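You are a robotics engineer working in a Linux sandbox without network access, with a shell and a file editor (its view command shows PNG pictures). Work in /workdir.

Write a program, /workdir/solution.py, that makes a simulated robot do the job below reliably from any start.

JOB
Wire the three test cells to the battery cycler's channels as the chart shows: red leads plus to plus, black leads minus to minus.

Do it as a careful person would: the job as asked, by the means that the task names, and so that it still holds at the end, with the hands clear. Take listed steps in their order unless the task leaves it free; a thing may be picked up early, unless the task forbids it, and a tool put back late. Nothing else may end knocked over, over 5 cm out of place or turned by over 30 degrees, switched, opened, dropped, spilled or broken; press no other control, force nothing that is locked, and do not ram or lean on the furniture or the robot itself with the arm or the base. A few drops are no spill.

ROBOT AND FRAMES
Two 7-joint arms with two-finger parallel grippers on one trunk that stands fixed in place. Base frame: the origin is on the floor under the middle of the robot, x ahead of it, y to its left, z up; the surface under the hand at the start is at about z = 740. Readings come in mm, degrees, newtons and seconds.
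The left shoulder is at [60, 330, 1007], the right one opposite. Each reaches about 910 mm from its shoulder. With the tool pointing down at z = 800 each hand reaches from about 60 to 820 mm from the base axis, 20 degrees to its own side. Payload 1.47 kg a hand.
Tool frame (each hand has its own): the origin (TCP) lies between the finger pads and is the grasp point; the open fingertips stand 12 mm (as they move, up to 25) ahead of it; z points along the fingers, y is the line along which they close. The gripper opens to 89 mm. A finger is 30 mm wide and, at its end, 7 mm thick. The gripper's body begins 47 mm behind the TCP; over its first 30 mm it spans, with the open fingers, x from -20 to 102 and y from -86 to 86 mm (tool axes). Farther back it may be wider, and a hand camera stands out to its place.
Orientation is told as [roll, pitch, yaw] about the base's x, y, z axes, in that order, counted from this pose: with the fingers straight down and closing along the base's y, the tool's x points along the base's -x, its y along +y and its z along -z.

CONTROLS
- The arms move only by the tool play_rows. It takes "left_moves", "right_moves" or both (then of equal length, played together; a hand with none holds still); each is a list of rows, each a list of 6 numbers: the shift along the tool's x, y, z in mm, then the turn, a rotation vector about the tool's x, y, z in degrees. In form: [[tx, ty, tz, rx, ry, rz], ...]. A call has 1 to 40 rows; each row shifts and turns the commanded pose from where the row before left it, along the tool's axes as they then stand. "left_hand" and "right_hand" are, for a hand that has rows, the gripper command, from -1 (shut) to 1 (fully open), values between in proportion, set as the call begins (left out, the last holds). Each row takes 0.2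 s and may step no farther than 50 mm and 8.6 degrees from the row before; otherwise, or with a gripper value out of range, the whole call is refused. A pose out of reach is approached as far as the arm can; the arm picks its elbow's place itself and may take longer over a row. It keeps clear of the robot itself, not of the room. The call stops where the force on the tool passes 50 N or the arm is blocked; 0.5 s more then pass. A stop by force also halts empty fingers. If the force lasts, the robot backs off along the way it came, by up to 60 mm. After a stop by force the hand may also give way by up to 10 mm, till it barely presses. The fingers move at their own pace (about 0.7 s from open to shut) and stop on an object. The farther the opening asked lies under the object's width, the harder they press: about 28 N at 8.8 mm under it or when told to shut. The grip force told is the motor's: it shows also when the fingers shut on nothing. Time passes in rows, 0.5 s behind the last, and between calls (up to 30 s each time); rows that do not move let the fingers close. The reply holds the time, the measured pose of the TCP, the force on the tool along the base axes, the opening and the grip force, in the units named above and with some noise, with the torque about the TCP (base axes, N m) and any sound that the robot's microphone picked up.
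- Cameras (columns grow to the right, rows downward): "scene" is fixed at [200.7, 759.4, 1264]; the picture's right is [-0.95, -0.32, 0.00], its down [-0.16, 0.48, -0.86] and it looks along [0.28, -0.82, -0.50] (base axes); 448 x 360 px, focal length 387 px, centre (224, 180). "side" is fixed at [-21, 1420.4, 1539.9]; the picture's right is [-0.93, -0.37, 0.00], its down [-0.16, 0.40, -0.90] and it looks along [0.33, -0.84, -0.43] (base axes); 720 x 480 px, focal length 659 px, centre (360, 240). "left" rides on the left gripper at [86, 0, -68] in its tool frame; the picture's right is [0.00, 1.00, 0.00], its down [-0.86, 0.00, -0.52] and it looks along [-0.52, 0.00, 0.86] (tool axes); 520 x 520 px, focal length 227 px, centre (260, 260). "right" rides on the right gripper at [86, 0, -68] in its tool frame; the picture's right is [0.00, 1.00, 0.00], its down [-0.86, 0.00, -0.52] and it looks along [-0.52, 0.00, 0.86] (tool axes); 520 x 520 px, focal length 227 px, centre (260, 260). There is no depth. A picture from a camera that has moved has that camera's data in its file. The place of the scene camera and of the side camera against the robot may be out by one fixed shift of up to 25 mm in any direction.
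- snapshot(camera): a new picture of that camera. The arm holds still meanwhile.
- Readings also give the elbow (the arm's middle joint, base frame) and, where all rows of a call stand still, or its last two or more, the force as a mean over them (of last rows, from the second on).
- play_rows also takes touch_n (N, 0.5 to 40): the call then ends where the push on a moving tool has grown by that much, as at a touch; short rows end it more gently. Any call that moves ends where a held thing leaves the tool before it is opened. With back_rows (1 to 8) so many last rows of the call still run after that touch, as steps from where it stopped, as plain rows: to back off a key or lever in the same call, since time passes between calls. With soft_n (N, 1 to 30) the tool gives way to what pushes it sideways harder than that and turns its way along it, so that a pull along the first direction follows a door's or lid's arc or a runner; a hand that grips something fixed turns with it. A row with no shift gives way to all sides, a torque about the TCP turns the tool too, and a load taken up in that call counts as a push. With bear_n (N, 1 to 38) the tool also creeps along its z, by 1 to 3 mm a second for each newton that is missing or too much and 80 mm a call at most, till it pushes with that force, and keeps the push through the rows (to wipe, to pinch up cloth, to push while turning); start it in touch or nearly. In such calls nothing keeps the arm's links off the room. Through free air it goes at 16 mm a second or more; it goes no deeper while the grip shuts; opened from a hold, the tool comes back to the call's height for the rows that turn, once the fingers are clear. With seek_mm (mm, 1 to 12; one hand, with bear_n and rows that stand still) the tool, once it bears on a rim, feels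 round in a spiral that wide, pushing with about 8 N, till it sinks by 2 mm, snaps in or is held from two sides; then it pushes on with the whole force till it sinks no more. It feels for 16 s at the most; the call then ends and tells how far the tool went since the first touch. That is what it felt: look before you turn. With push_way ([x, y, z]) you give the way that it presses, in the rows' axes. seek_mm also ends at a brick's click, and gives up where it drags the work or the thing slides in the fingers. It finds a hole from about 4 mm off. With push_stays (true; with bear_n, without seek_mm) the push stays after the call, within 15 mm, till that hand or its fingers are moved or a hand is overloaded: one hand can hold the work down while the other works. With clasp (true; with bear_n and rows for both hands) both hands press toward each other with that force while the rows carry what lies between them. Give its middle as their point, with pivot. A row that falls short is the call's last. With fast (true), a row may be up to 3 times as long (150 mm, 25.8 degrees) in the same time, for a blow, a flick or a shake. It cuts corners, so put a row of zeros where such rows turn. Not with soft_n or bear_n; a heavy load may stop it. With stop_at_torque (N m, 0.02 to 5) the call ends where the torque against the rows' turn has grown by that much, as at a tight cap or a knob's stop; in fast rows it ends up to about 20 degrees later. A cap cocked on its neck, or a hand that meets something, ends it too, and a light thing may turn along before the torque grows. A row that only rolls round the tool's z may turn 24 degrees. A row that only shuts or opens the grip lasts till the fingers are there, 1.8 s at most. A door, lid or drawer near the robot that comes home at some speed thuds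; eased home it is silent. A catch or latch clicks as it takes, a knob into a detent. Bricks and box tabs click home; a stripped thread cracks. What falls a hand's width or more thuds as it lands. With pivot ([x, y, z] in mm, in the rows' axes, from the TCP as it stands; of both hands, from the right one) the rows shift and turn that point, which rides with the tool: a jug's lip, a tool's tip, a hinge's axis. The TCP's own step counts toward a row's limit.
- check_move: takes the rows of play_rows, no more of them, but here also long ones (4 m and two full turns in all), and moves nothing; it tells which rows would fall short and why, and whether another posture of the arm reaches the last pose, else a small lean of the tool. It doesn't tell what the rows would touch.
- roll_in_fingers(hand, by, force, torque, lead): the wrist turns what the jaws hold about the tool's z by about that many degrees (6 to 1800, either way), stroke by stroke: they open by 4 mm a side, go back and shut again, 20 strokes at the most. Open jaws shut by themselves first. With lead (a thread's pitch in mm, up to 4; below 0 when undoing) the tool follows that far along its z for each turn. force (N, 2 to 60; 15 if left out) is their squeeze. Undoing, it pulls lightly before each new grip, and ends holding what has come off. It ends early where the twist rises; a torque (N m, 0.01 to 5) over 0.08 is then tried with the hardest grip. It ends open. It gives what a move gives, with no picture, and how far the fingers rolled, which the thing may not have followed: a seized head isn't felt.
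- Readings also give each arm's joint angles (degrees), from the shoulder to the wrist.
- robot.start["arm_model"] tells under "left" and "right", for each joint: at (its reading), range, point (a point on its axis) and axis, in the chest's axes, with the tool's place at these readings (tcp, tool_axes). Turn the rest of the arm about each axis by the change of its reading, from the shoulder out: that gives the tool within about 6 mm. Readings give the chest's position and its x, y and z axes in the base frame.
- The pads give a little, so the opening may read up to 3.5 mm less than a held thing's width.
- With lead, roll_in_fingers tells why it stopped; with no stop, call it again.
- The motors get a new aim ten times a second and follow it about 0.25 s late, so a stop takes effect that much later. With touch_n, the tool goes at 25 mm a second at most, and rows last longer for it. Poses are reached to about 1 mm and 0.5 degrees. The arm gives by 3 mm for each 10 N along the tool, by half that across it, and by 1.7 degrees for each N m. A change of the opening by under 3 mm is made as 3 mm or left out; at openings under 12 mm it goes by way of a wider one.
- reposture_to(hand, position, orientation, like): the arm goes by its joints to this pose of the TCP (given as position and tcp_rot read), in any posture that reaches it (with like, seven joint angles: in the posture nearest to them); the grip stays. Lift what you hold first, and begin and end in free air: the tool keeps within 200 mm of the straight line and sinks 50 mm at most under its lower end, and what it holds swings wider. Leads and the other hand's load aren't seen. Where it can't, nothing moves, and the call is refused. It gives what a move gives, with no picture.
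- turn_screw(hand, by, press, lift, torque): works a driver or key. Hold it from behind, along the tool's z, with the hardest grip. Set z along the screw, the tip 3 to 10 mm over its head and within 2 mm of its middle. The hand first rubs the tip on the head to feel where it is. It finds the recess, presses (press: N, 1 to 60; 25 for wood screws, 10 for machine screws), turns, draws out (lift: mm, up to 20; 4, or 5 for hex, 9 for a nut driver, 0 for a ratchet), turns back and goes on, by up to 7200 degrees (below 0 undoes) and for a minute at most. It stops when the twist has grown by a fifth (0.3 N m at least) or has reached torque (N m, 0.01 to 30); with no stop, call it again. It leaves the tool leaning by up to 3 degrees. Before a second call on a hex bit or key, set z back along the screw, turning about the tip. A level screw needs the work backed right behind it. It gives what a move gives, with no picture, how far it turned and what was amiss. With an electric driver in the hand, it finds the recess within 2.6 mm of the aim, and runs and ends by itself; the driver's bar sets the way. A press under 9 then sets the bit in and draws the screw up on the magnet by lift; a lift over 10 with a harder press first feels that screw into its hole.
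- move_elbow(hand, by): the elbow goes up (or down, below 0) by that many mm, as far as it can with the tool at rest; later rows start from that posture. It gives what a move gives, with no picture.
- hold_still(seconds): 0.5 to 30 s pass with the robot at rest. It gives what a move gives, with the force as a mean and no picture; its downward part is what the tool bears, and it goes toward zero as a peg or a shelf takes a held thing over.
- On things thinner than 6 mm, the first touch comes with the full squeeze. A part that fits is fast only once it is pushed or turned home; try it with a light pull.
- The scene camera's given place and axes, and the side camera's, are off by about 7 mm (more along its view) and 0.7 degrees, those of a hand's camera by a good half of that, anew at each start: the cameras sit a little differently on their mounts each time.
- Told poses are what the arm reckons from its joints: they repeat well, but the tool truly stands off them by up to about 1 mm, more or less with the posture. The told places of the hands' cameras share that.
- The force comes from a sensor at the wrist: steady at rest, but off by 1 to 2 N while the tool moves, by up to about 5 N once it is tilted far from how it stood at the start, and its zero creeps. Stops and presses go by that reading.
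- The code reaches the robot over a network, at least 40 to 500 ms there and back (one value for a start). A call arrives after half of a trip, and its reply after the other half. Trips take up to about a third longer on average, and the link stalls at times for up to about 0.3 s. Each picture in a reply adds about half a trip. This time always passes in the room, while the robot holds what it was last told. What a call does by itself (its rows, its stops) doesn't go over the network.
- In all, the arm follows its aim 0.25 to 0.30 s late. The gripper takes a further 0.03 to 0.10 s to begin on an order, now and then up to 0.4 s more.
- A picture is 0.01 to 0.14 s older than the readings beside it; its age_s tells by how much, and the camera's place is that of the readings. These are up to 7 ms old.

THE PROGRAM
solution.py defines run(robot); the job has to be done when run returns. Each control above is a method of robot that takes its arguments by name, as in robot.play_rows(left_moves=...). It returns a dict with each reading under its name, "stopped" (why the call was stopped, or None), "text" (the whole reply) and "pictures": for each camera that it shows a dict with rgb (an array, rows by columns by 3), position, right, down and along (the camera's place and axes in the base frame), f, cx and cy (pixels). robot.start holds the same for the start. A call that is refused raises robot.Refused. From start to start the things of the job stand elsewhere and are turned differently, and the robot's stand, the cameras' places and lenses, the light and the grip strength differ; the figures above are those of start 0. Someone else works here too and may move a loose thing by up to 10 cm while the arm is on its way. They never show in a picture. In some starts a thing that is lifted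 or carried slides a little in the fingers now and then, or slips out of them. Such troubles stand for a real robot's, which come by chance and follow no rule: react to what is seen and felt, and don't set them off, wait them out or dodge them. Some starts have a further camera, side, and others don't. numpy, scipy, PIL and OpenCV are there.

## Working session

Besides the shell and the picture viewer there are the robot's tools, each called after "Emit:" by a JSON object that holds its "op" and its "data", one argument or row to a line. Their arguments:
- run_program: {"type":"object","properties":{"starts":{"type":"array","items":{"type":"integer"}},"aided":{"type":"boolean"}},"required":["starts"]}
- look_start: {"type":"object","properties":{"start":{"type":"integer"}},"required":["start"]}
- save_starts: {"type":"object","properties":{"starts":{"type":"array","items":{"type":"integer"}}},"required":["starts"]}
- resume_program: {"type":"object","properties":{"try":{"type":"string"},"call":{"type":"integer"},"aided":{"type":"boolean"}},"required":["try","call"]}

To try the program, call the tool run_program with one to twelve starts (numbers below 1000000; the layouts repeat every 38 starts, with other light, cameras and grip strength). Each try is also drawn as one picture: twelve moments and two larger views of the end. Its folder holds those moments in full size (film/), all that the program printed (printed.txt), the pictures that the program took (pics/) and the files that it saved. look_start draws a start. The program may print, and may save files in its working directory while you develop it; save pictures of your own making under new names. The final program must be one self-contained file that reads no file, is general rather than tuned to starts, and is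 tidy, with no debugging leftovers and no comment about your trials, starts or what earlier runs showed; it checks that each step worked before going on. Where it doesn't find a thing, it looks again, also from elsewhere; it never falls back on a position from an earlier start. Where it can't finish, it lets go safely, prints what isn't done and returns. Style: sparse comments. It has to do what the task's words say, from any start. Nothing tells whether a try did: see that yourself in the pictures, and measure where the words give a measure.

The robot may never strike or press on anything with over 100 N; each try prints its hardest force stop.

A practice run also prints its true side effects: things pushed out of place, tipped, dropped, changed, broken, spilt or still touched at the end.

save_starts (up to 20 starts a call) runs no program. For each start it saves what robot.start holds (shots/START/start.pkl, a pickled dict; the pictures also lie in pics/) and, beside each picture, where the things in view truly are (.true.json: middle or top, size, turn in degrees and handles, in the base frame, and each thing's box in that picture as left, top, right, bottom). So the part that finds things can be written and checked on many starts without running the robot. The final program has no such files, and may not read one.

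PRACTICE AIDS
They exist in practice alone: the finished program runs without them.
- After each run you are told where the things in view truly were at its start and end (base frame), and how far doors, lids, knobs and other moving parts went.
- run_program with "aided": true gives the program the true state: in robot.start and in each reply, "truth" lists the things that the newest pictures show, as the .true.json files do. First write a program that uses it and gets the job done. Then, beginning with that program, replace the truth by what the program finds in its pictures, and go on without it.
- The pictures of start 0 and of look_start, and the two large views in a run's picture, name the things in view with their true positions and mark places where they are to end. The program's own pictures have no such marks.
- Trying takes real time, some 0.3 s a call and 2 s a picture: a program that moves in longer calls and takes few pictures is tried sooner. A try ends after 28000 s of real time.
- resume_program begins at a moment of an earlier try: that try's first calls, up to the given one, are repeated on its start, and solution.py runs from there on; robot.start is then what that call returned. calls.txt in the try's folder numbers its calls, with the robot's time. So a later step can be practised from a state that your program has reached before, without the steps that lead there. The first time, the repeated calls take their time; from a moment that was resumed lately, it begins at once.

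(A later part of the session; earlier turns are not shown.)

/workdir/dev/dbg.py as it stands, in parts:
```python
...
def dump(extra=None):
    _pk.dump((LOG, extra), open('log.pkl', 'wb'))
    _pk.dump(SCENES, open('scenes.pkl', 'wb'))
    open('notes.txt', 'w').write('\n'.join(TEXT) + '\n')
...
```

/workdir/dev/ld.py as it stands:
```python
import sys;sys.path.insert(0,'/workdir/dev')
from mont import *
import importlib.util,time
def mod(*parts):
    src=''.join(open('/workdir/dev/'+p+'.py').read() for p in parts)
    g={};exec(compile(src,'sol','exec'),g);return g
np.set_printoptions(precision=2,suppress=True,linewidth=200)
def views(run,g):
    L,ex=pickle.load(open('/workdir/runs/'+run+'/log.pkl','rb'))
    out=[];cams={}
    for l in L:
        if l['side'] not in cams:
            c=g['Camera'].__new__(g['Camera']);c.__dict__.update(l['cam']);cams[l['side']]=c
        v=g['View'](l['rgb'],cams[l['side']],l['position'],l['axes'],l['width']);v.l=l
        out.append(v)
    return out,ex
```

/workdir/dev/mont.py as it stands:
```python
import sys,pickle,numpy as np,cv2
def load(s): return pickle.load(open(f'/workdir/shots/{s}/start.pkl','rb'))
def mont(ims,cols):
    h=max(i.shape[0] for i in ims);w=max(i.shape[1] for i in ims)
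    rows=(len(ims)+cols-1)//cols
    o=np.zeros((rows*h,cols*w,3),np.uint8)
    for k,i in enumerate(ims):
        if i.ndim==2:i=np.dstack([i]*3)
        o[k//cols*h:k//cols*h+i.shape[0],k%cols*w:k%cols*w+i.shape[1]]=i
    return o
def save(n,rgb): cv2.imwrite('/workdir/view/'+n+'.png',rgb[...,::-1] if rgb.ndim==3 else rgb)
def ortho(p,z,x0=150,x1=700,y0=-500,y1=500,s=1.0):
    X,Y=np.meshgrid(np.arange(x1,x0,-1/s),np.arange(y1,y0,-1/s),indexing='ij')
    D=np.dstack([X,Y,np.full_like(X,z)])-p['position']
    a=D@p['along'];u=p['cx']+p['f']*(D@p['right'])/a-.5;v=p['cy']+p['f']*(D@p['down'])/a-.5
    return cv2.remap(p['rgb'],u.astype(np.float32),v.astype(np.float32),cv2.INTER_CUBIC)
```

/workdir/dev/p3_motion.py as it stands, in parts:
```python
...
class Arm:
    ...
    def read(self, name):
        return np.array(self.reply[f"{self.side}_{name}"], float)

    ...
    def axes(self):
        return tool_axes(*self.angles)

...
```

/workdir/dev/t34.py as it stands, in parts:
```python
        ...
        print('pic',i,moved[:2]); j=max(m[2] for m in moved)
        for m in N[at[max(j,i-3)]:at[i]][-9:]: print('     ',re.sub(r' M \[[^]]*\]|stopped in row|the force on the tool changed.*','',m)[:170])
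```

Emit:
{"op": "run_program", "data": {
  "starts": [3,9,40,46,12,15],
  "aided": true
}}

```text
start 3: the program ran to its end; ended at 1742 s after 1044 calls; force stops 0; side effects: none; picture: runs/021_start3/film.png
truly, at the start (base frame, mm): red test lead middle [335.0, 283.0, 743.0]; red banana plug middle [482.0, 265.0, 746.0], turned -107.0 degrees; red banana plug middle [467.0, 216.0, 746.0], turned -107.0 degrees; black test lead middle [347.0, 86.0, 743.0]; black banana plug middle [489.0, 130.0, 746.0], turned -83.0 degrees; black banana plug middle [496.0, 79.0, 746.0], turned -83.0 degrees; red test lead middle [404.0, -5.0, 743.0]; red banana plug middle [549.0, 32.0, 746.0], turned -82.0 degrees; red banana plug middle [551.0, -20.0, 746.0], turned -86.0 degrees; black test lead middle [362.0, -78.0, 743.0]; black banana plug middle [504.0, -95.0, 746.0], turned -104.0 degrees; black banana plug middle [500.0, -144.0, 746.0], turned -107.0 degrees; red test lead middle [410.0, -260.0, 745.0]; red banana plug middle [544.0, -195.0, 746.0], turned -66.0 degrees; red banana plug middle [555.0, -239.0, 747.0], turned -71.0 degrees; black test lead middle [382.0, -255.0, 743.0]
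truly, at the end (base frame, mm): red test lead middle [461.0, 133.0, 762.0]; red banana plug middle [600.0, 231.0, 790.0], turned -90.0 degrees; red banana plug middle [595.0, 82.0, 790.0], turned -84.0 degrees; black test lead middle [460.0, 114.0, 762.0]; black banana plug middle [600.0, 193.0, 790.0], turned -90.0 degrees; black banana plug middle [599.0, 45.0, 790.0], turned -84.0 degrees; red test lead middle [546.0, 129.0, 789.0]; red banana plug middle [610.0, -68.0, 790.0], turned -85.0 degrees; red banana plug middle [600.0, 307.0, 790.0], turned -89.0 degrees; black test lead middle [508.0, 68.0, 781.0]; black banana plug middle [614.0, -107.0, 790.0], turned -84.0 degrees; black banana plug middle [600.0, 269.0, 790.0], turned -90.0 degrees; red test lead middle [502.0, -225.0, 771.0]; red banana plug middle [618.0, -144.0, 790.0], turned -84.0 degrees; red banana plug middle [626.0, -341.0, 790.0], turned -95.0 degrees; black test lead middle [488.0, -285.0, 764.0]
Trouble with cell B +: a red plug slipped.
Trouble with CH 1 -: CH 1 - didn't show ahead of the pin.
Trouble with cell B -: a black plug slipped.
Trouble with cell A +: a plug didn't go home in cell A +.
Trouble with cell A +: a plug didn't go home in cell A +.
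Trouble with cell A +: a plug didn't go home in cell A +.
Trouble with cell D -: a plug didn't go home in cell D -.
Trouble with CH 4 +: a red plug slipped.
Trouble with CH 4 +: a plug didn't go home in CH 4 +.
Trouble with cell A +: a red plug slipped.
Trouble with cell A +: a plug didn't go home in cell A +.
All three cells are wired.
shifts 18 alarms 0 bad 0 pics 167 margin 139

start 9: the program ran to its end; ended at 1083 s after 642 calls; force stops 0; side effects: none; picture: runs/021_start9/film.png
truly, at the start (base frame, mm): red test lead middle [336.0, 268.0, 743.0]; red banana plug middle [484.0, 277.0, 746.0], turned -97.0 degrees; red banana plug middle [478.0, 225.0, 746.0], turned -97.0 degrees; black test lead middle [314.0, 164.0, 743.0]; black banana plug middle [462.0, 143.0, 746.0], turned -108.0 degrees; black banana plug middle [445.0, 94.0, 746.0], turned -108.0 degrees; red test lead middle [308.0, -29.0, 743.0]; red banana plug middle [453.0, 27.0, 746.0], turned -82.0 degrees; red banana plug middle [450.0, -31.0, 746.0], turned -75.0 degrees; black test lead middle [305.0, -53.0, 745.0]; black banana plug middle [445.0, -71.0, 747.0], turned -107.0 degrees; black banana plug middle [444.0, -120.0, 746.0], turned -111.0 degrees; red test lead middle [298.0, -258.0, 743.0]; red banana plug middle [432.0, -193.0, 746.0], turned -74.0 degrees; red banana plug middle [446.0, -243.0, 746.0], turned -74.0 degrees; black test lead middle [387.0, -453.0, 743.0]
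truly, at the end (base frame, mm): red test lead middle [419.0, 165.0, 763.0]; red banana plug middle [549.0, 90.0, 790.0], turned -87.0 degrees; red banana plug middle [545.0, 232.0, 790.0], turned -93.0 degrees; black test lead middle [409.0, 120.0, 760.0]; black banana plug middle [543.0, 195.0, 790.0], turned -93.0 degrees; black banana plug middle [551.0, 52.0, 790.0], turned -87.0 degrees; red test lead middle [453.0, 120.0, 773.0]; red banana plug middle [549.0, 308.0, 790.0], turned -93.0 degrees; red banana plug middle [557.0, -62.0, 790.0], turned -87.0 degrees; black test lead middle [462.0, 84.0, 779.0]; black banana plug middle [559.0, -100.0, 790.0], turned -87.0 degrees; black banana plug middle [547.0, 270.0, 790.0], turned -93.0 degrees; red test lead middle [440.0, -251.0, 763.0]; red banana plug middle [561.0, -138.0, 790.0], turned -87.0 degrees; red banana plug middle [585.0, -357.0, 790.0], turned -89.0 degrees; black test lead middle [458.0, -299.0, 766.0]
Trouble with cell D -: a black plug slipped.
Trouble with CH 3 -: a plug didn't go home in CH 3 -.
Trouble with cell B -: a black plug slipped.
Trouble with CH 1 -: CH 1 - didn't show ahead of the pin.
Trouble with CH 1 +: a red plug slipped.
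Trouble with CH 4 +: a red plug slipped.
Trouble with cell D +: cell D + didn't show ahead of the pin.
All three cells are wired.
shifts 4 alarms 0 bad 0 pics 107 margin 116

start 40: the program ran to its end; ended at 2018 s after 1212 calls; force stops 0; side effects: none; picture: runs/021_start40/film.png
truly, at the start (base frame, mm): red test lead middle [368.0, 336.0, 743.0]; red banana plug middle [483.0, 430.0, 746.0], turned -61.0 degrees; red banana plug middle [509.0, 384.0, 746.0], turned -61.0 degrees; black test lead middle [401.0, 249.0, 743.0]; black banana plug middle [535.0, 312.0, 746.0], turned -75.0 degrees; black banana plug middle [549.0, 262.0, 746.0], turned -75.0 degrees; red test lead middle [376.0, 73.0, 743.0]; red banana plug middle [484.0, 175.0, 746.0], turned -54.0 degrees; red banana plug middle [501.0, 146.0, 746.0], turned -54.0 degrees; black test lead middle [383.0, 36.0, 745.0]; black banana plug middle [534.0, 57.0, 746.0], turned -90.0 degrees; black banana plug middle [524.0, 6.0, 746.0], turned -94.0 degrees; red test lead middle [414.0, -45.0, 743.0]; red banana plug middle [562.0, -47.0, 746.0], turned -101.0 degrees; red banana plug middle [552.0, -98.0, 746.0], turned -101.0 degrees; black test lead middle [341.0, -195.0, 743.0]
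truly, at the end (base frame, mm): red test lead middle [469.0, 317.0, 761.0]; red banana plug middle [600.0, 243.0, 790.0], turned -90.0 degrees; red banana plug middle [594.0, 384.0, 790.0], turned -95.0 degrees; black test lead middle [462.0, 266.0, 755.0]; black banana plug middle [591.0, 346.0, 790.0], turned -95.0 degrees; black banana plug middle [600.0, 205.0, 790.0], turned -90.0 degrees; red test lead middle [524.0, 274.0, 781.0]; red banana plug middle [600.0, 91.0, 790.0], turned -90.0 degrees; red banana plug middle [601.0, 460.0, 790.0], turned -95.0 degrees; black test lead middle [505.0, 178.0, 778.0]; black banana plug middle [600.0, 53.0, 790.0], turned -91.0 degrees; black banana plug middle [590.0, 236.0, 753.0], turned -53.0 degrees; red test lead middle [467.0, -78.0, 764.0]; red banana plug middle [600.0, 15.0, 790.0], turned -90.0 degrees; red banana plug middle [606.0, -186.0, 790.0], turned -100.0 degrees; black test lead middle [463.0, -120.0, 765.0]
Trouble with CH 3 +: a red plug slipped.
Trouble with cell B +: a plug didn't go home in cell B +.
Trouble with cell B -: a black plug slipped.
Trouble with CH 1 -: a black plug slipped.
Trouble with CH 1 +: a plug didn't go home in CH 1 +.
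Trouble with cell A -: a black plug slipped.
Trouble with cell A -: a black plug wasn't found.
Trouble with cell D -: cell D - didn't show ahead of the pin.
Trouble with cell D -: a black plug slipped.
Trouble with CH 4 +: CH 4 + didn't show ahead of the pin.
Trouble with CH 4 -: a black plug slipped.
Trouble with cell D +: a plug didn't go home in cell D +.
Trouble with cell D +: a red plug slipped.
Trouble with cell A -: a black plug wasn't found.
Trouble with cell A -: a black plug wasn't found.
Not done: no plug in cell A -.
shifts 8 alarms 0 bad 0 pics 248 margin 22

start 46: the program ran to its end; ended at 2232 s after 1237 calls; force stops 0; side effects: none; picture: runs/021_start46/film.png
truly, at the start (base frame, mm): red test lead middle [314.0, 185.0, 743.0]; red banana plug middle [456.0, 237.0, 746.0], turned -81.0 degrees; red banana plug middle [460.0, 183.0, 746.0], turned -77.0 degrees; black test lead middle [397.0, 177.0, 743.0]; black banana plug middle [538.0, 224.0, 746.0], turned -81.0 degrees; black banana plug middle [545.0, 172.0, 746.0], turned -81.0 degrees; red test lead middle [362.0, 97.0, 743.0]; red banana plug middle [514.0, 108.0, 746.0], turned -95.0 degrees; red banana plug middle [501.0, 80.0, 747.0], turned -83.0 degrees; black test lead middle [413.0, 31.0, 743.0]; black banana plug middle [557.0, -12.0, 746.0], turned -114.0 degrees; black banana plug middle [532.0, -58.0, 746.0], turned -118.0 degrees; red test lead middle [424.0, -242.0, 743.0]; red banana plug middle [542.0, -150.0, 746.0], turned -62.0 degrees; red banana plug middle [566.0, -196.0, 746.0], turned -62.0 degrees; black test lead middle [354.0, -345.0, 743.0]
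truly, at the end (base frame, mm): red test lead middle [464.0, 202.0, 764.0]; red banana plug middle [595.0, 277.0, 790.0], turned -86.0 degrees; red banana plug middle [614.0, 144.0, 790.0], turned -88.0 degrees; black test lead middle [466.0, 159.0, 762.0]; black banana plug middle [598.0, 239.0, 790.0], turned -86.0 degrees; black banana plug middle [616.0, 106.0, 790.0], turned -88.0 degrees; red test lead middle [500.0, 21.0, 769.0]; red banana plug middle [619.0, -9.0, 790.0], turned -88.0 degrees; red banana plug middle [606.0, 20.0, 757.0], turned -74.0 degrees; black test lead middle [506.0, 115.0, 777.0]; black banana plug middle [620.0, -46.0, 790.0], turned -88.0 degrees; black banana plug middle [593.0, 314.0, 790.0], turned -85.0 degrees; red test lead middle [504.0, -193.0, 768.0]; red banana plug middle [616.0, -302.0, 790.0], turned -85.0 degrees; red banana plug middle [621.0, -84.0, 790.0], turned -88.0 degrees; black test lead middle [489.0, -219.0, 760.0]
Trouble with CH 3 +: a red plug slipped.
Trouble with CH 3 +: a plug didn't go home in CH 3 +.
Trouble with CH 1 +: a red plug slipped.
Trouble with cell A +: a red plug slipped.
Trouble with cell A +: a plug didn't go home in cell A +.
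Trouble with cell A +: a plug didn't go home in cell A +.
Trouble with cell D -: a black plug slipped.
Trouble with cell D +: a plug didn't go home in cell D +.
Trouble with CH 4 +: a red plug slipped.
Trouble with cell A +: a red plug wasn't found.
Trouble with cell A +: a red plug wasn't found.
Not done: no plug in cell A +.
shifts 18 alarms 3 bad 0 pics 226 margin 139

start 12: the program ran to its end; ended at 1332 s after 802 calls; force stops 0; side effects: none; picture: runs/021_start12/film.png
truly, at the start (base frame, mm): red test lead middle [333.0, 177.0, 744.0]; red banana plug middle [465.0, 252.0, 747.0], turned -69.0 degrees; red banana plug middle [474.0, 210.0, 746.0], turned -72.0 degrees; black test lead middle [432.0, 188.0, 743.0]; black banana plug middle [577.0, 224.0, 746.0], turned -87.0 degrees; black banana plug middle [579.0, 172.0, 746.0], turned -82.0 degrees; red test lead middle [379.0, 33.0, 743.0]; red banana plug middle [527.0, 19.0, 746.0], turned -105.0 degrees; red banana plug middle [513.0, -31.0, 746.0], turned -105.0 degrees; black test lead middle [380.0, -82.0, 743.0]; black banana plug middle [528.0, -93.0, 746.0], turned -104.0 degrees; black banana plug middle [515.0, -144.0, 746.0], turned -104.0 degrees; red test lead middle [354.0, -186.0, 743.0]; red banana plug middle [502.0, -198.0, 746.0], turned -105.0 degrees; red banana plug middle [489.0, -248.0, 746.0], turned -105.0 degrees; black test lead middle [424.0, -388.0, 743.0]
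truly, at the end (base frame, mm): red test lead middle [471.0, 170.0, 761.0]; red banana plug middle [629.0, 235.0, 790.0], turned -90.0 degrees; red banana plug middle [590.0, 99.0, 790.0], turned -89.0 degrees; black test lead middle [473.0, 154.0, 762.0]; black banana plug middle [629.0, 197.0, 790.0], turned -90.0 degrees; black banana plug middle [590.0, 61.0, 790.0], turned -89.0 degrees; red test lead middle [509.0, 134.0, 772.0]; red banana plug middle [629.0, 311.0, 790.0], turned -90.0 degrees; red banana plug middle [593.0, -53.0, 790.0], turned -89.0 degrees; black test lead middle [517.0, 95.0, 775.0]; black banana plug middle [594.0, -91.0, 790.0], turned -89.0 degrees; black banana plug middle [629.0, 273.0, 790.0], turned -90.0 degrees; red test lead middle [471.0, -236.0, 763.0]; red banana plug middle [595.0, -129.0, 790.0], turned -88.0 degrees; red banana plug middle [614.0, -343.0, 790.0], turned -91.0 degrees; black test lead middle [487.0, -284.0, 766.0]
Trouble with cell D -: a black plug slipped.
Trouble with CH 3 -: a black plug slipped.
Trouble with CH 3 +: a plug didn't go home in CH 3 +.
Trouble with CH 1 -: a black plug slipped.
Trouble with cell B -: a plug didn't go home in cell B -.
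Trouble with cell A +: a red plug slipped.
Trouble with cell A -: a black plug slipped.
Trouble with cell A -: a plug didn't go home in cell A -.
Trouble with CH 4 +: a plug didn't go home in CH 4 +.
Trouble with cell D +: a red plug slipped.
All three cells are wired.
shifts 5 alarms 0 bad 0 pics 130 margin 145

start 15: the program ran to its end; ended at 1773 s after 1055 calls; force stops 0; side effects: none; picture: runs/021_start15/film.png
truly, at the start (base frame, mm): red test lead middle [292.0, 292.0, 742.0]; red banana plug middle [434.0, 344.0, 746.0], turned -75.0 degrees; red banana plug middle [437.0, 296.0, 746.0], turned -84.0 degrees; black test lead middle [413.0, 199.0, 744.0]; black banana plug middle [546.0, 268.0, 746.0], turned -75.0 degrees; black banana plug middle [561.0, 217.0, 746.0], turned -72.0 degrees; red test lead middle [385.0, 216.0, 743.0]; red banana plug middle [523.0, 167.0, 747.0], turned -122.0 degrees; red banana plug middle [501.0, 119.0, 746.0], turned -115.0 degrees; black test lead middle [387.0, 34.0, 743.0]; black banana plug middle [535.0, 41.0, 746.0], turned -97.0 degrees; black banana plug middle [529.0, -10.0, 746.0], turned -97.0 degrees; red test lead middle [367.0, -154.0, 744.0]; red banana plug middle [501.0, -90.0, 746.0], turned -79.0 degrees; red banana plug middle [514.0, -140.0, 746.0], turned -74.0 degrees; black test lead middle [361.0, -180.0, 744.0]
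truly, at the end (base frame, mm): red test lead middle [504.0, 306.0, 764.0]; red banana plug middle [630.0, 198.0, 790.0], turned -96.0 degrees; red banana plug middle [610.0, 335.0, 790.0], turned -87.0 degrees; black test lead middle [481.0, 220.0, 757.0]; black banana plug middle [614.0, 297.0, 790.0], turned -87.0 degrees; black banana plug middle [626.0, 160.0, 790.0], turned -96.0 degrees; red test lead middle [517.0, 236.0, 775.0]; red banana plug middle [614.0, 47.0, 790.0], turned -96.0 degrees; red banana plug middle [609.0, 411.0, 790.0], turned 93.0 degrees; black test lead middle [510.0, 196.0, 777.0]; black banana plug middle [610.0, 9.0, 790.0], turned -96.0 degrees; black banana plug middle [611.0, 373.0, 790.0], turned -87.0 degrees; red test lead middle [493.0, -145.0, 768.0]; red banana plug middle [613.0, -252.0, 790.0], turned -92.0 degrees; red banana plug middle [606.0, -29.0, 790.0], turned -96.0 degrees; black test lead middle [480.0, -153.0, 763.0]
Trouble with cell B +: a red plug slipped.
Trouble with CH 3 -: a plug didn't go home in CH 3 -.
Trouble with cell B -: a black plug slipped.
Trouble with cell A +: a red plug slipped.
Trouble with cell A +: a plug didn't go home in cell A +.
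Trouble with cell A +: a red plug couldn't be got clear of the cords.
Trouble with cell D -: a black plug slipped.
Trouble with cell D +: a plug didn't go home in cell D +.
Trouble with cell A -: a black plug slipped.
Trouble with CH 4 +: a plug didn't go home in CH 4 +.
All three cells are wired.
shifts 22 alarms 1 bad 0 pics 165 margin 116
```

```bash
cd /workdir && F='s/ M \[[^]]*\]//; s/stopped in row ([0-9]+) \([a-z ]+\): /STOP /; s/the force on the tool changed.*/touch/'; grep -h "AGAIN\|REFIT" runs/021_*/notes.txt | python3 -c "
import sys,re,numpy as np
A={'AGAIN':[], 'REFIT':[]}
for l in sys.stdin: A[l[:5]].append([float(x) for x in re.findall(r'-?\d+\.?\d*',l)])
for k,v in A.items(): v=np.abs(v); print(k,len(v),np.percentile(v,[50,90,99,100],axis=0).round(1).T.tolist())
"; grep -h "risen.*stopped\|drawn.*stopped" runs/021_*/notes.txt | cut -c1-60 | wc -l; awk '/-> cell A \+/{f=1} f' runs/021_start46/notes.txt | sed -E "$F" | grep -v "^home\|^down\|AGAIN\|REFIT\|face_view\|find_boxes\|risen\|^bore" | cut -c1-190 | head -75
```

```text
AGAIN 210 [[0.7, 2.1, 4.6, 4.9], [0.9, 2.5, 3.4, 3.9], [0.2, 0.7, 1.0, 1.0], [0.8, 2.5, 3.1, 3.7]]
REFIT 210 [[0.2, 0.6, 1.9, 2.5], [0.2, 0.4, 2.2, 2.4], [0.0, 0.0, 0.0, 0.0], [0.0, 0.1, 0.2, 0.3]]
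17
===== red [549.9  68.  746.5] -> cell A + 639.6
[pic 64 left hover t=643]
at red [550.9  68.9 746.5] 47.9 blocked 0.0 23.5
[pic 65 left hover t=648]
SHIFT red [550.9  68.9 746.5] 47.9 hold [548.2  66.  746.5] 47.9 20.0 0.0 0.0 goal [521.1  58.7 746.5] -35.9 13.0 after [525.1  59.6 746.5]
held 657.3 l [547.8, 66.3, 766.5] [0.0, 0.2, 48.0] F [0.0, 0.4, 0.3] w 12.8 28.2
drawn 660.7 l [521.0, 59.4, 773.3] [-0.4, 0.0, 12.2] F [0.1, 0.8, -0.1] w 12.8 27.9
SLIP 0.1 [523.2  88.5 850. ]
TROUBLE a red plug slipped
===== red [523.2  88.5 746.5] -> cell A + 701.6
[pic 70 left hover t=708]
moved red [523.2  88.5 746.5] [568.2 103.1 746.5] 51.2 69.7
[pic 71 left hover t=711]
at red [550.4 103.3 746.5] 54.8 blocked 229.4 31.7
[pic 72 left hover t=715]
SHIFT red [550.4 103.3 746.5] 54.8 hold [536.6  83.7 746.5] 94.8 45.2 0.0 27.6 goal [508.3  55.4 746.5] -82.8 68.4 after [531.8  60.4 746.5]
held 726.9 l [535.9, 83.8, 766.1] [-0.2, -0.1, 94.7] F [-0.2, 0.8, -0.1] w 14.8 24.4
[pic 73 left hover t=740]
at red [547.6 109.4 746.5] 64.6 blocked 249.4 116.0
[pic 74 left hover t=744]
SHIFT red [547.6 109.4 746.5] 64.6 hold [525.3  62.4 746.5] 64.6 14.0 52.0 0.0 goal [497.8  14.8 746.5] 0.0 142.0 after [522.   60.8 746.5]
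held 753.4 l [524.8, 61.8, 766.2] [0.3, -0.1, 64.6] F [-0.1, 0.7, 0.0] w 4.8 26.3
drawn 757.8 l [498.1, 14.6, 774.1] [0.3, -0.1, 64.6] F [0.3, 0.8, 0.2] w 4.8 26.5
[pic 75 left hover t=772]
moved black [559.  -74.  746.5] [584.2 -84.3 746.5] 5.6 94.8
at red [533.6  54.5 746.5] 61.6 blocked 0.0 0.0
held 781.3 l [532.1, 51.7, 766.9] [-0.2, -0.4, 61.6] F [0.0, 0.8, 0.3] w 12.8 28.1
[pic 76 left line_up t=802]
in 2.7 805.5 l [566.9, 351.4, 811.4] [0.1, 0.4, 4.1] F [-1.1, 0.5, 1.3] w 12.8 27.8 STOP touch
[pic 77 left plug_in t=809]
TROUBLE a plug didn't go home in cell A +
===== red [533.6  54.5 746.5] -> cell A + 862.8
[pic 82 left hover t=869]
moved red [533.6  54.5 746.5] [553.7  84.4 746.5] 63.1 83.9
[pic 83 left hover t=873]
[pic 84 left hover t=878]
SHIFT red [553.4  83.8 746.5] 63.5 hold [548.5  74.  746.5] 63.5 20.0 0.0 0.0 goal [528.7  54.2 746.5] -51.5 16.5 after [539.5  56.5 746.5]
held 889.9 l [549.3, 73.7, 766.9] [0.0, -0.1, 63.4] F [0.0, 0.5, 0.0] w 12.8 28.0
drawn 893.3 l [528.9, 53.6, 773.7] [0.0, 0.0, 11.8] F [0.2, -0.1, -0.2] w 12.8 27.6
[pic 85 left hover t=908]
at red [537.1  64.5 746.5] 51.8 blocked 0.0 0.0
held 917.5 l [534.7, 61.0, 766.7] [0.0, 0.0, 51.8] F [0.1, 0.7, 0.0] w 12.8 27.0
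[pic 86 left line_up t=938]
in 2.0 941.1 l [565.4, 350.2, 810.8] [0.2, 0.1, 3.5] F [-1.3, 0.1, -0.3] w 12.8 27.5 STOP touch
in 2.9 944.6 l [566.3, 351.1, 813.5] [0.0, -0.1, 3.9] F [0.0, 0.4, 0.1] w 12.8 28.2 STOP touch
in 1.9 948.4 l [565.3, 351.6, 807.9] [-0.1, 0.4, 3.9] F [-1.4, 0.2, -0.1] w 12.8 28.2 STOP touch
in 1.9 951.9 l [565.2, 351.8, 810.7] [0.0, -0.1, 3.8] F [-0.6, 0.0, -0.1] w 12.8 28.3 STOP touch
in 1.5 955.3 l [565.0, 349.7, 811.2] [0.0, -0.1, 3.8] F [-1.0, -0.2, 0.2] w 12.8 27.9 STOP touch
[pic 87 left plug_in t=959]
TROUBLE a plug didn't go home in cell A +
===== black [ 498.2 -331.8  746.5] -> cell D - 1014.2
[pic 92 right hover t=1018]
at black [ 499.2 -332.9  746.5] 16.0 blocked 0.0 0.0
held 1028.1 r [495.1, -333.9, 766.6] [0.0, 0.1, 16.4] F [0.3, -0.4, 0.4] w 12.8 27.8
SLIP 0.1 [ 503.5 -334.5  850.3]
TROUBLE a black plug slipped
===== black [ 503.5 -334.5  746.5] -> cell D - 1065.6
[pic 97 right hover t=1069]
at black [ 516.6 -327.9  746.5] 22.0 blocked 0.0 0.0
held 1077.8 r [513.1, -329.2, 766.1] [0.0, 0.2, 21.9] F [0.2, -0.2, 0.6] w 12.8 28.0
[pic 98 right line_up t=1089]
in 7.5 1092.5 r [601.2, -340.7, 809.2] [0.0, 0.3, 5.0] F [-5.6, -1.2, 0.4] w 12.8 28.0
push 24 19.2 1094.6 r [612.9, -339.7, 809.4] [0.0, 0.7, 5.0] F [-14.2, -2.8, 4.0] w 12.8 27.7 heard: snap
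[pic 99 right hover t=1103]
moved black [ 486.1 -282.2  746.5] [ 500.2 -261.7  746.5] 27.2 95.2
===== red [ 537.3 -151.3  746.5] -> cell D + 1102.7
[pic 100 right hover t=1107]
at red [ 538.6 -150.4  746.5] 28.4 blocked 0.0 0.0
TILT -5
held 1116.0 r [534.0, -152.9, 768.0] [0.1, -5.0, 28.3] F [0.0, -0.3, 0.5] w 12.8 28.4
[pic 101 right line_up t=1132]
in 3.4 1135.6 r [593.5, -302.5, 812.1] [-0.2, 0.1, 5.1] F [-0.9, -0.7, 1.1] w 12.8 28.2 STOP touch
[pic 102 right plug_in t=1139]
TROUBLE a plug didn't go home in cell D +
===== red [ 538.6 -150.4  746.5] -> cell D + 1187.7
```

```bash
cd /workdir/dev && cat > t35.py <<'E'
from ld import *
import glob,re
g=mod('p1_vision')
D=[]
for r in sorted(glob.glob('/workdir/runs/01[789]_*')+glob.glob('/workdir/runs/02[01]_*')):
    run=r.split('/')[-1]
    N=open(r+'/notes.txt').read().split('\n')
    V,ex=views(run,g)
    for k,l in enumerate(N):
        if l.startswith('====='): colour=l.split()[1]
        if l.startswith('TILT'): pass
        if l.startswith('[pic') and ('line_up' in l or ('plug_in' in l and run<'020' and not N[k+1].startswith('TROUBLE a plug'))):
            i=int(l.split()[1]); v=V[i]
            T=[x for x in v.l['truth'] if 'banana' in x['name'] and x['name'].startswith(colour)]
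            T.sort(key=lambda x:np.linalg.norm(np.array(x['centre'])-v.position-v.axes@[-8,0,19.5]))
            loc=(np.array(T[0]['centre'])-v.position)@v.axes if T else np.full(3,99.)
            ok=np.linalg.norm(loc-[-8,0,19.5])<12
            tip=[float(x) for x in re.findall(r'-?\d+\.?\d*',N[k+1].split('tip')[1])] if N[k+1].startswith('bore') else None
            D.append(dict(run=run,i=i,colour=colour,rgb=v.l['rgb'],cam=v.l['cam'],position=v.position,axes=v.axes,loc=loc if ok else None,tilt=T[0]['tilt'] if ok else None,yaw=T[0]['yaw'] if ok else None,tip=tip,next=N[k+2][:8]))
pickle.dump(D,open('/tmp/hand.pkl','wb'))
print(len(D),sum(d['tilt'] is not None for d in D),np.unique([d['tilt'] for d in D if d['tilt']],return_counts=True))
E
python3 t35.py; cat > t36.py <<'E'
from ld import *
D=pickle.load(open('/tmp/hand.pkl','rb'))
S=[d for d in D if d['tilt'] and d['colour']=='black']
S=sorted([d for d in S if abs(d['tilt']-90)>2],key=lambda d:d['tilt'])[:28]+[d for d in S if d['tilt']==90][::23][:8]
ims=[]
for d in S:
    im=cv2.resize(((d['rgb'][272:385,238:282]/255.)**.55*255).astype(np.uint8),None,fx=3,fy=3,interpolation=cv2.INTER_CUBIC)
    cv2.putText(im,'%d %.0f %.0f'%(d['tilt'],d['loc'][0],d['loc'][2]),(2,14),0,.45,(255,255,0),1);ims.append(im)
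save('a',mont(ims,12))
E
python3 t36.py
```

```text
bash:  6663 Killed                     python3 t35.py
Traceback (most recent call last):
  File "/workdir/dev/t36.py", line 2, in <module>
    D=pickle.load(open('/tmp/hand.pkl','rb'))
                  ~~~~^^^^^^^^^^^^^^^^^^^^^^
FileNotFoundError: [Errno 2] No such file or directory: '/tmp/hand.pkl'
```

View /workdir/view/a.png

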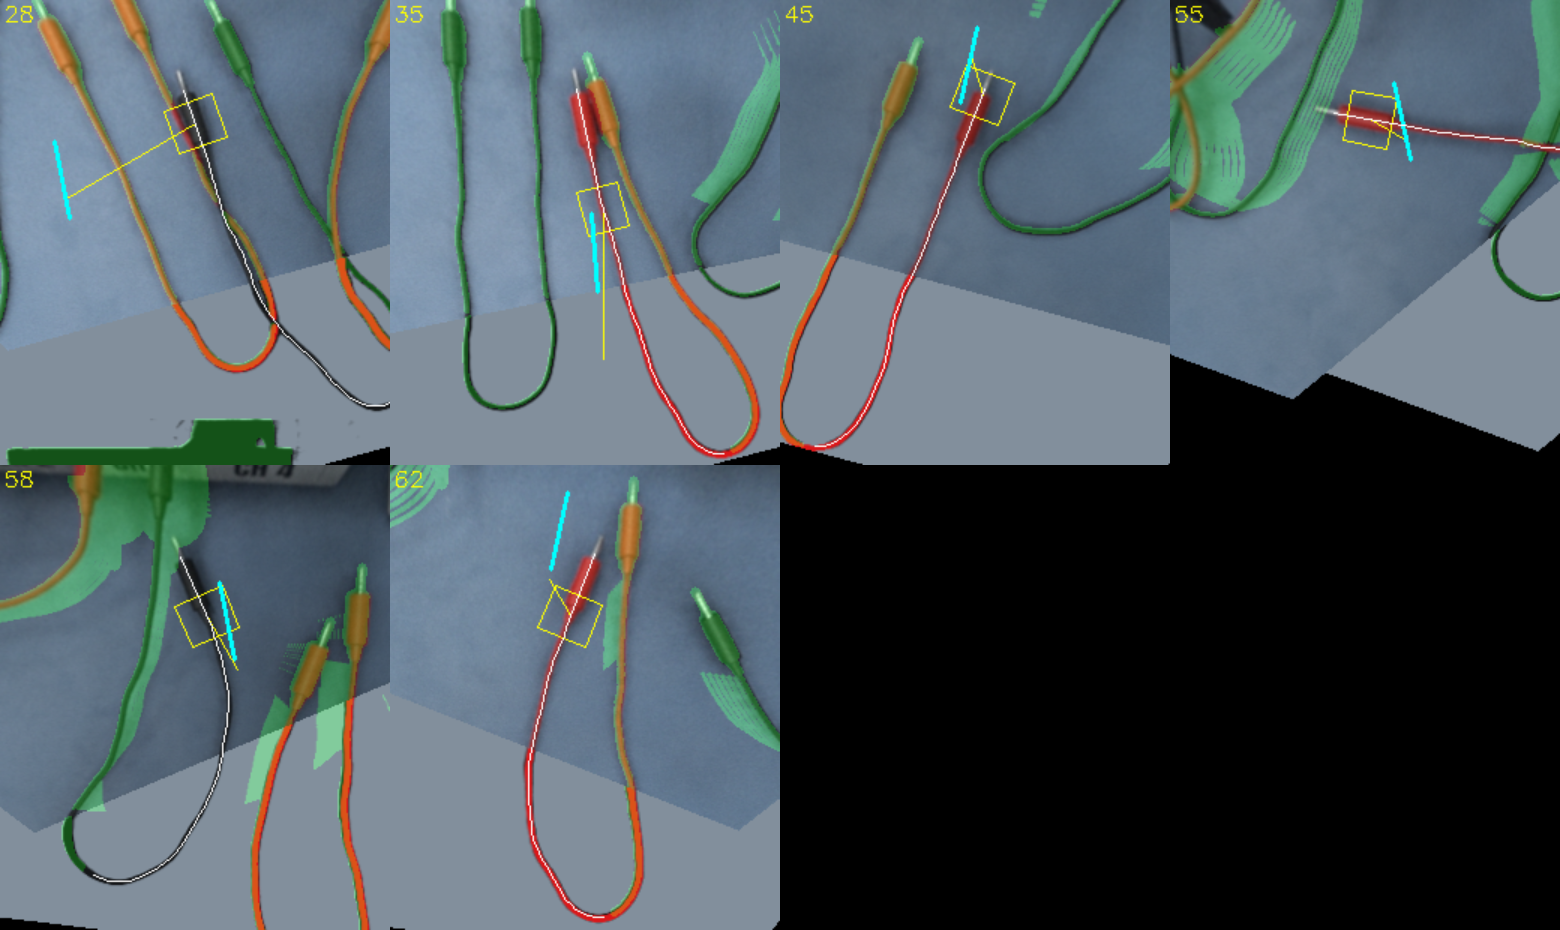

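```bash
cd /workdir/dev && df -h /workdir | tail -1; free -m | head -2; python3 - <<'E'
s=open('t35.py').read()
s=s.replace("    V,ex=views(run,g)\n","    if run in('020_start40','020_start46'): continue\n    V=None; V=pickle.load(open(r+'/log.pkl','rb'))[0]\n").replace("v=V[i]\n","v=types.SimpleNamespace(l=V[i],**V[i])\n").replace("import glob,re","import glob,re,types").replace("rgb=v.l['rgb'],","rgb=v.l['rgb'][:420,:300].copy(),")
open('t35.py','w').write(s)
E
python3 t35.py && python3 t36.py
```

```text
/dev/vda        252G  8.9G   73G  11% /
               total        used        free      shared  buff/cache   available
Mem:            3984         343        3638          13         229        3641
561 473 (array([ 70,  75,  76,  77,  79,  82,  83,  84,  85,  86,  87,  88,  89,  90,  91,  92,  93,  95,  96,  97,  98,  99, 101, 104]), array([  1,   3,   4,   1,   3,   3,   2,   2,  13,   5,   5,   7,  13, 365,  21,   3,   3,   4,   4,   3,   1,   1,   4,   2]))
```

View /workdir/view/a.png

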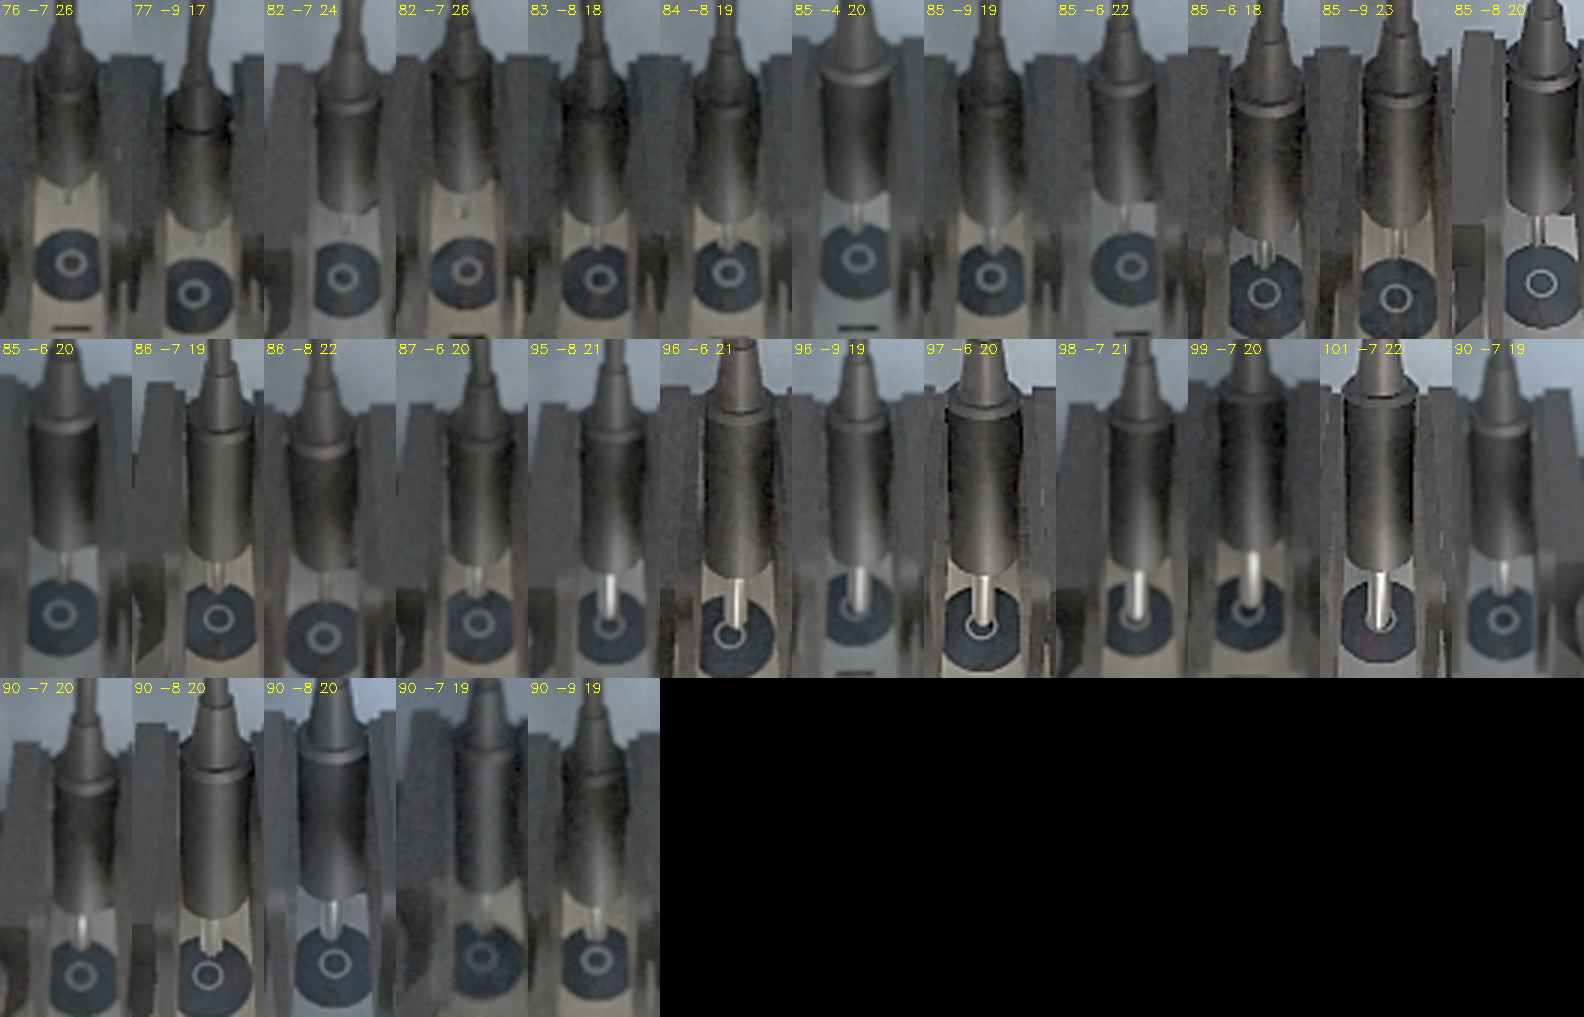

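```bash
cd /workdir; ls dev; cat dev/build.sh; sh dev/build.sh; wc -l solution.py dev/p*.py
```

```text
base.py
blocked.py
build.sh
cal0.py
cal1.py
crop.py
dbg.py
e1.py
e2.py
e3.py
e4.py
e5.py
e6.py
e7.py
e8.py
e9.py
ik.py
ld.py
maps.py
mont.py
notes.sh
p1_vision.py
p2_new.py
p2_plugs.py
p2b_chart.py
p3_motion.py
p3a_linkage.py
p4_plan.py
p5_019.bak
p5_job.py
pinv.py
scenes.py
show.py
slip.py
sol_012.py
sum.sh
t1.py
t10.py
t11.py
t12.py
t13.py
t14.py
t15.py
t16.py
t17.py
t18.py
t19.py
t2.py
t20.py
t21.py
t22.py
t23.py
t24.py
t25.py
t26.py
t27.py
t28.py
t29.py
t3.py
t30.py
t31.py
t32.py
t33.py
t34.py
t35.py
t36.py
t4.py
t5.py
t6.py
t7.py
t8.py
t9.py
tilt.py
cd /workdir
if [ "$1" = final ]; then cat dev/p1_vision.py dev/p2_plugs.py dev/p2b_chart.py dev/p3_motion.py dev/p4_plan.py dev/p5_job.py | grep -v '#DBG' > solution.py
else cat dev/p1_vision.py dev/p2_plugs.py dev/p2b_chart.py dev/p3_motion.py dev/dbg.py dev/p4_plan.py dev/p5_job.py > solution.py; fi
python3 -c "import ast;ast.parse(open('/workdir/solution.py').read())"
  1380 solution.py
   307 dev/p1_vision.py
   193 dev/p2_new.py
   207 dev/p2_plugs.py
    67 dev/p2b_chart.py
   193 dev/p3_motion.py
    44 dev/p3a_linkage.py
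    85 dev/p4_plan.py
   470 dev/p5_job.py
    42 dev/pinv.py
  2988 total
```

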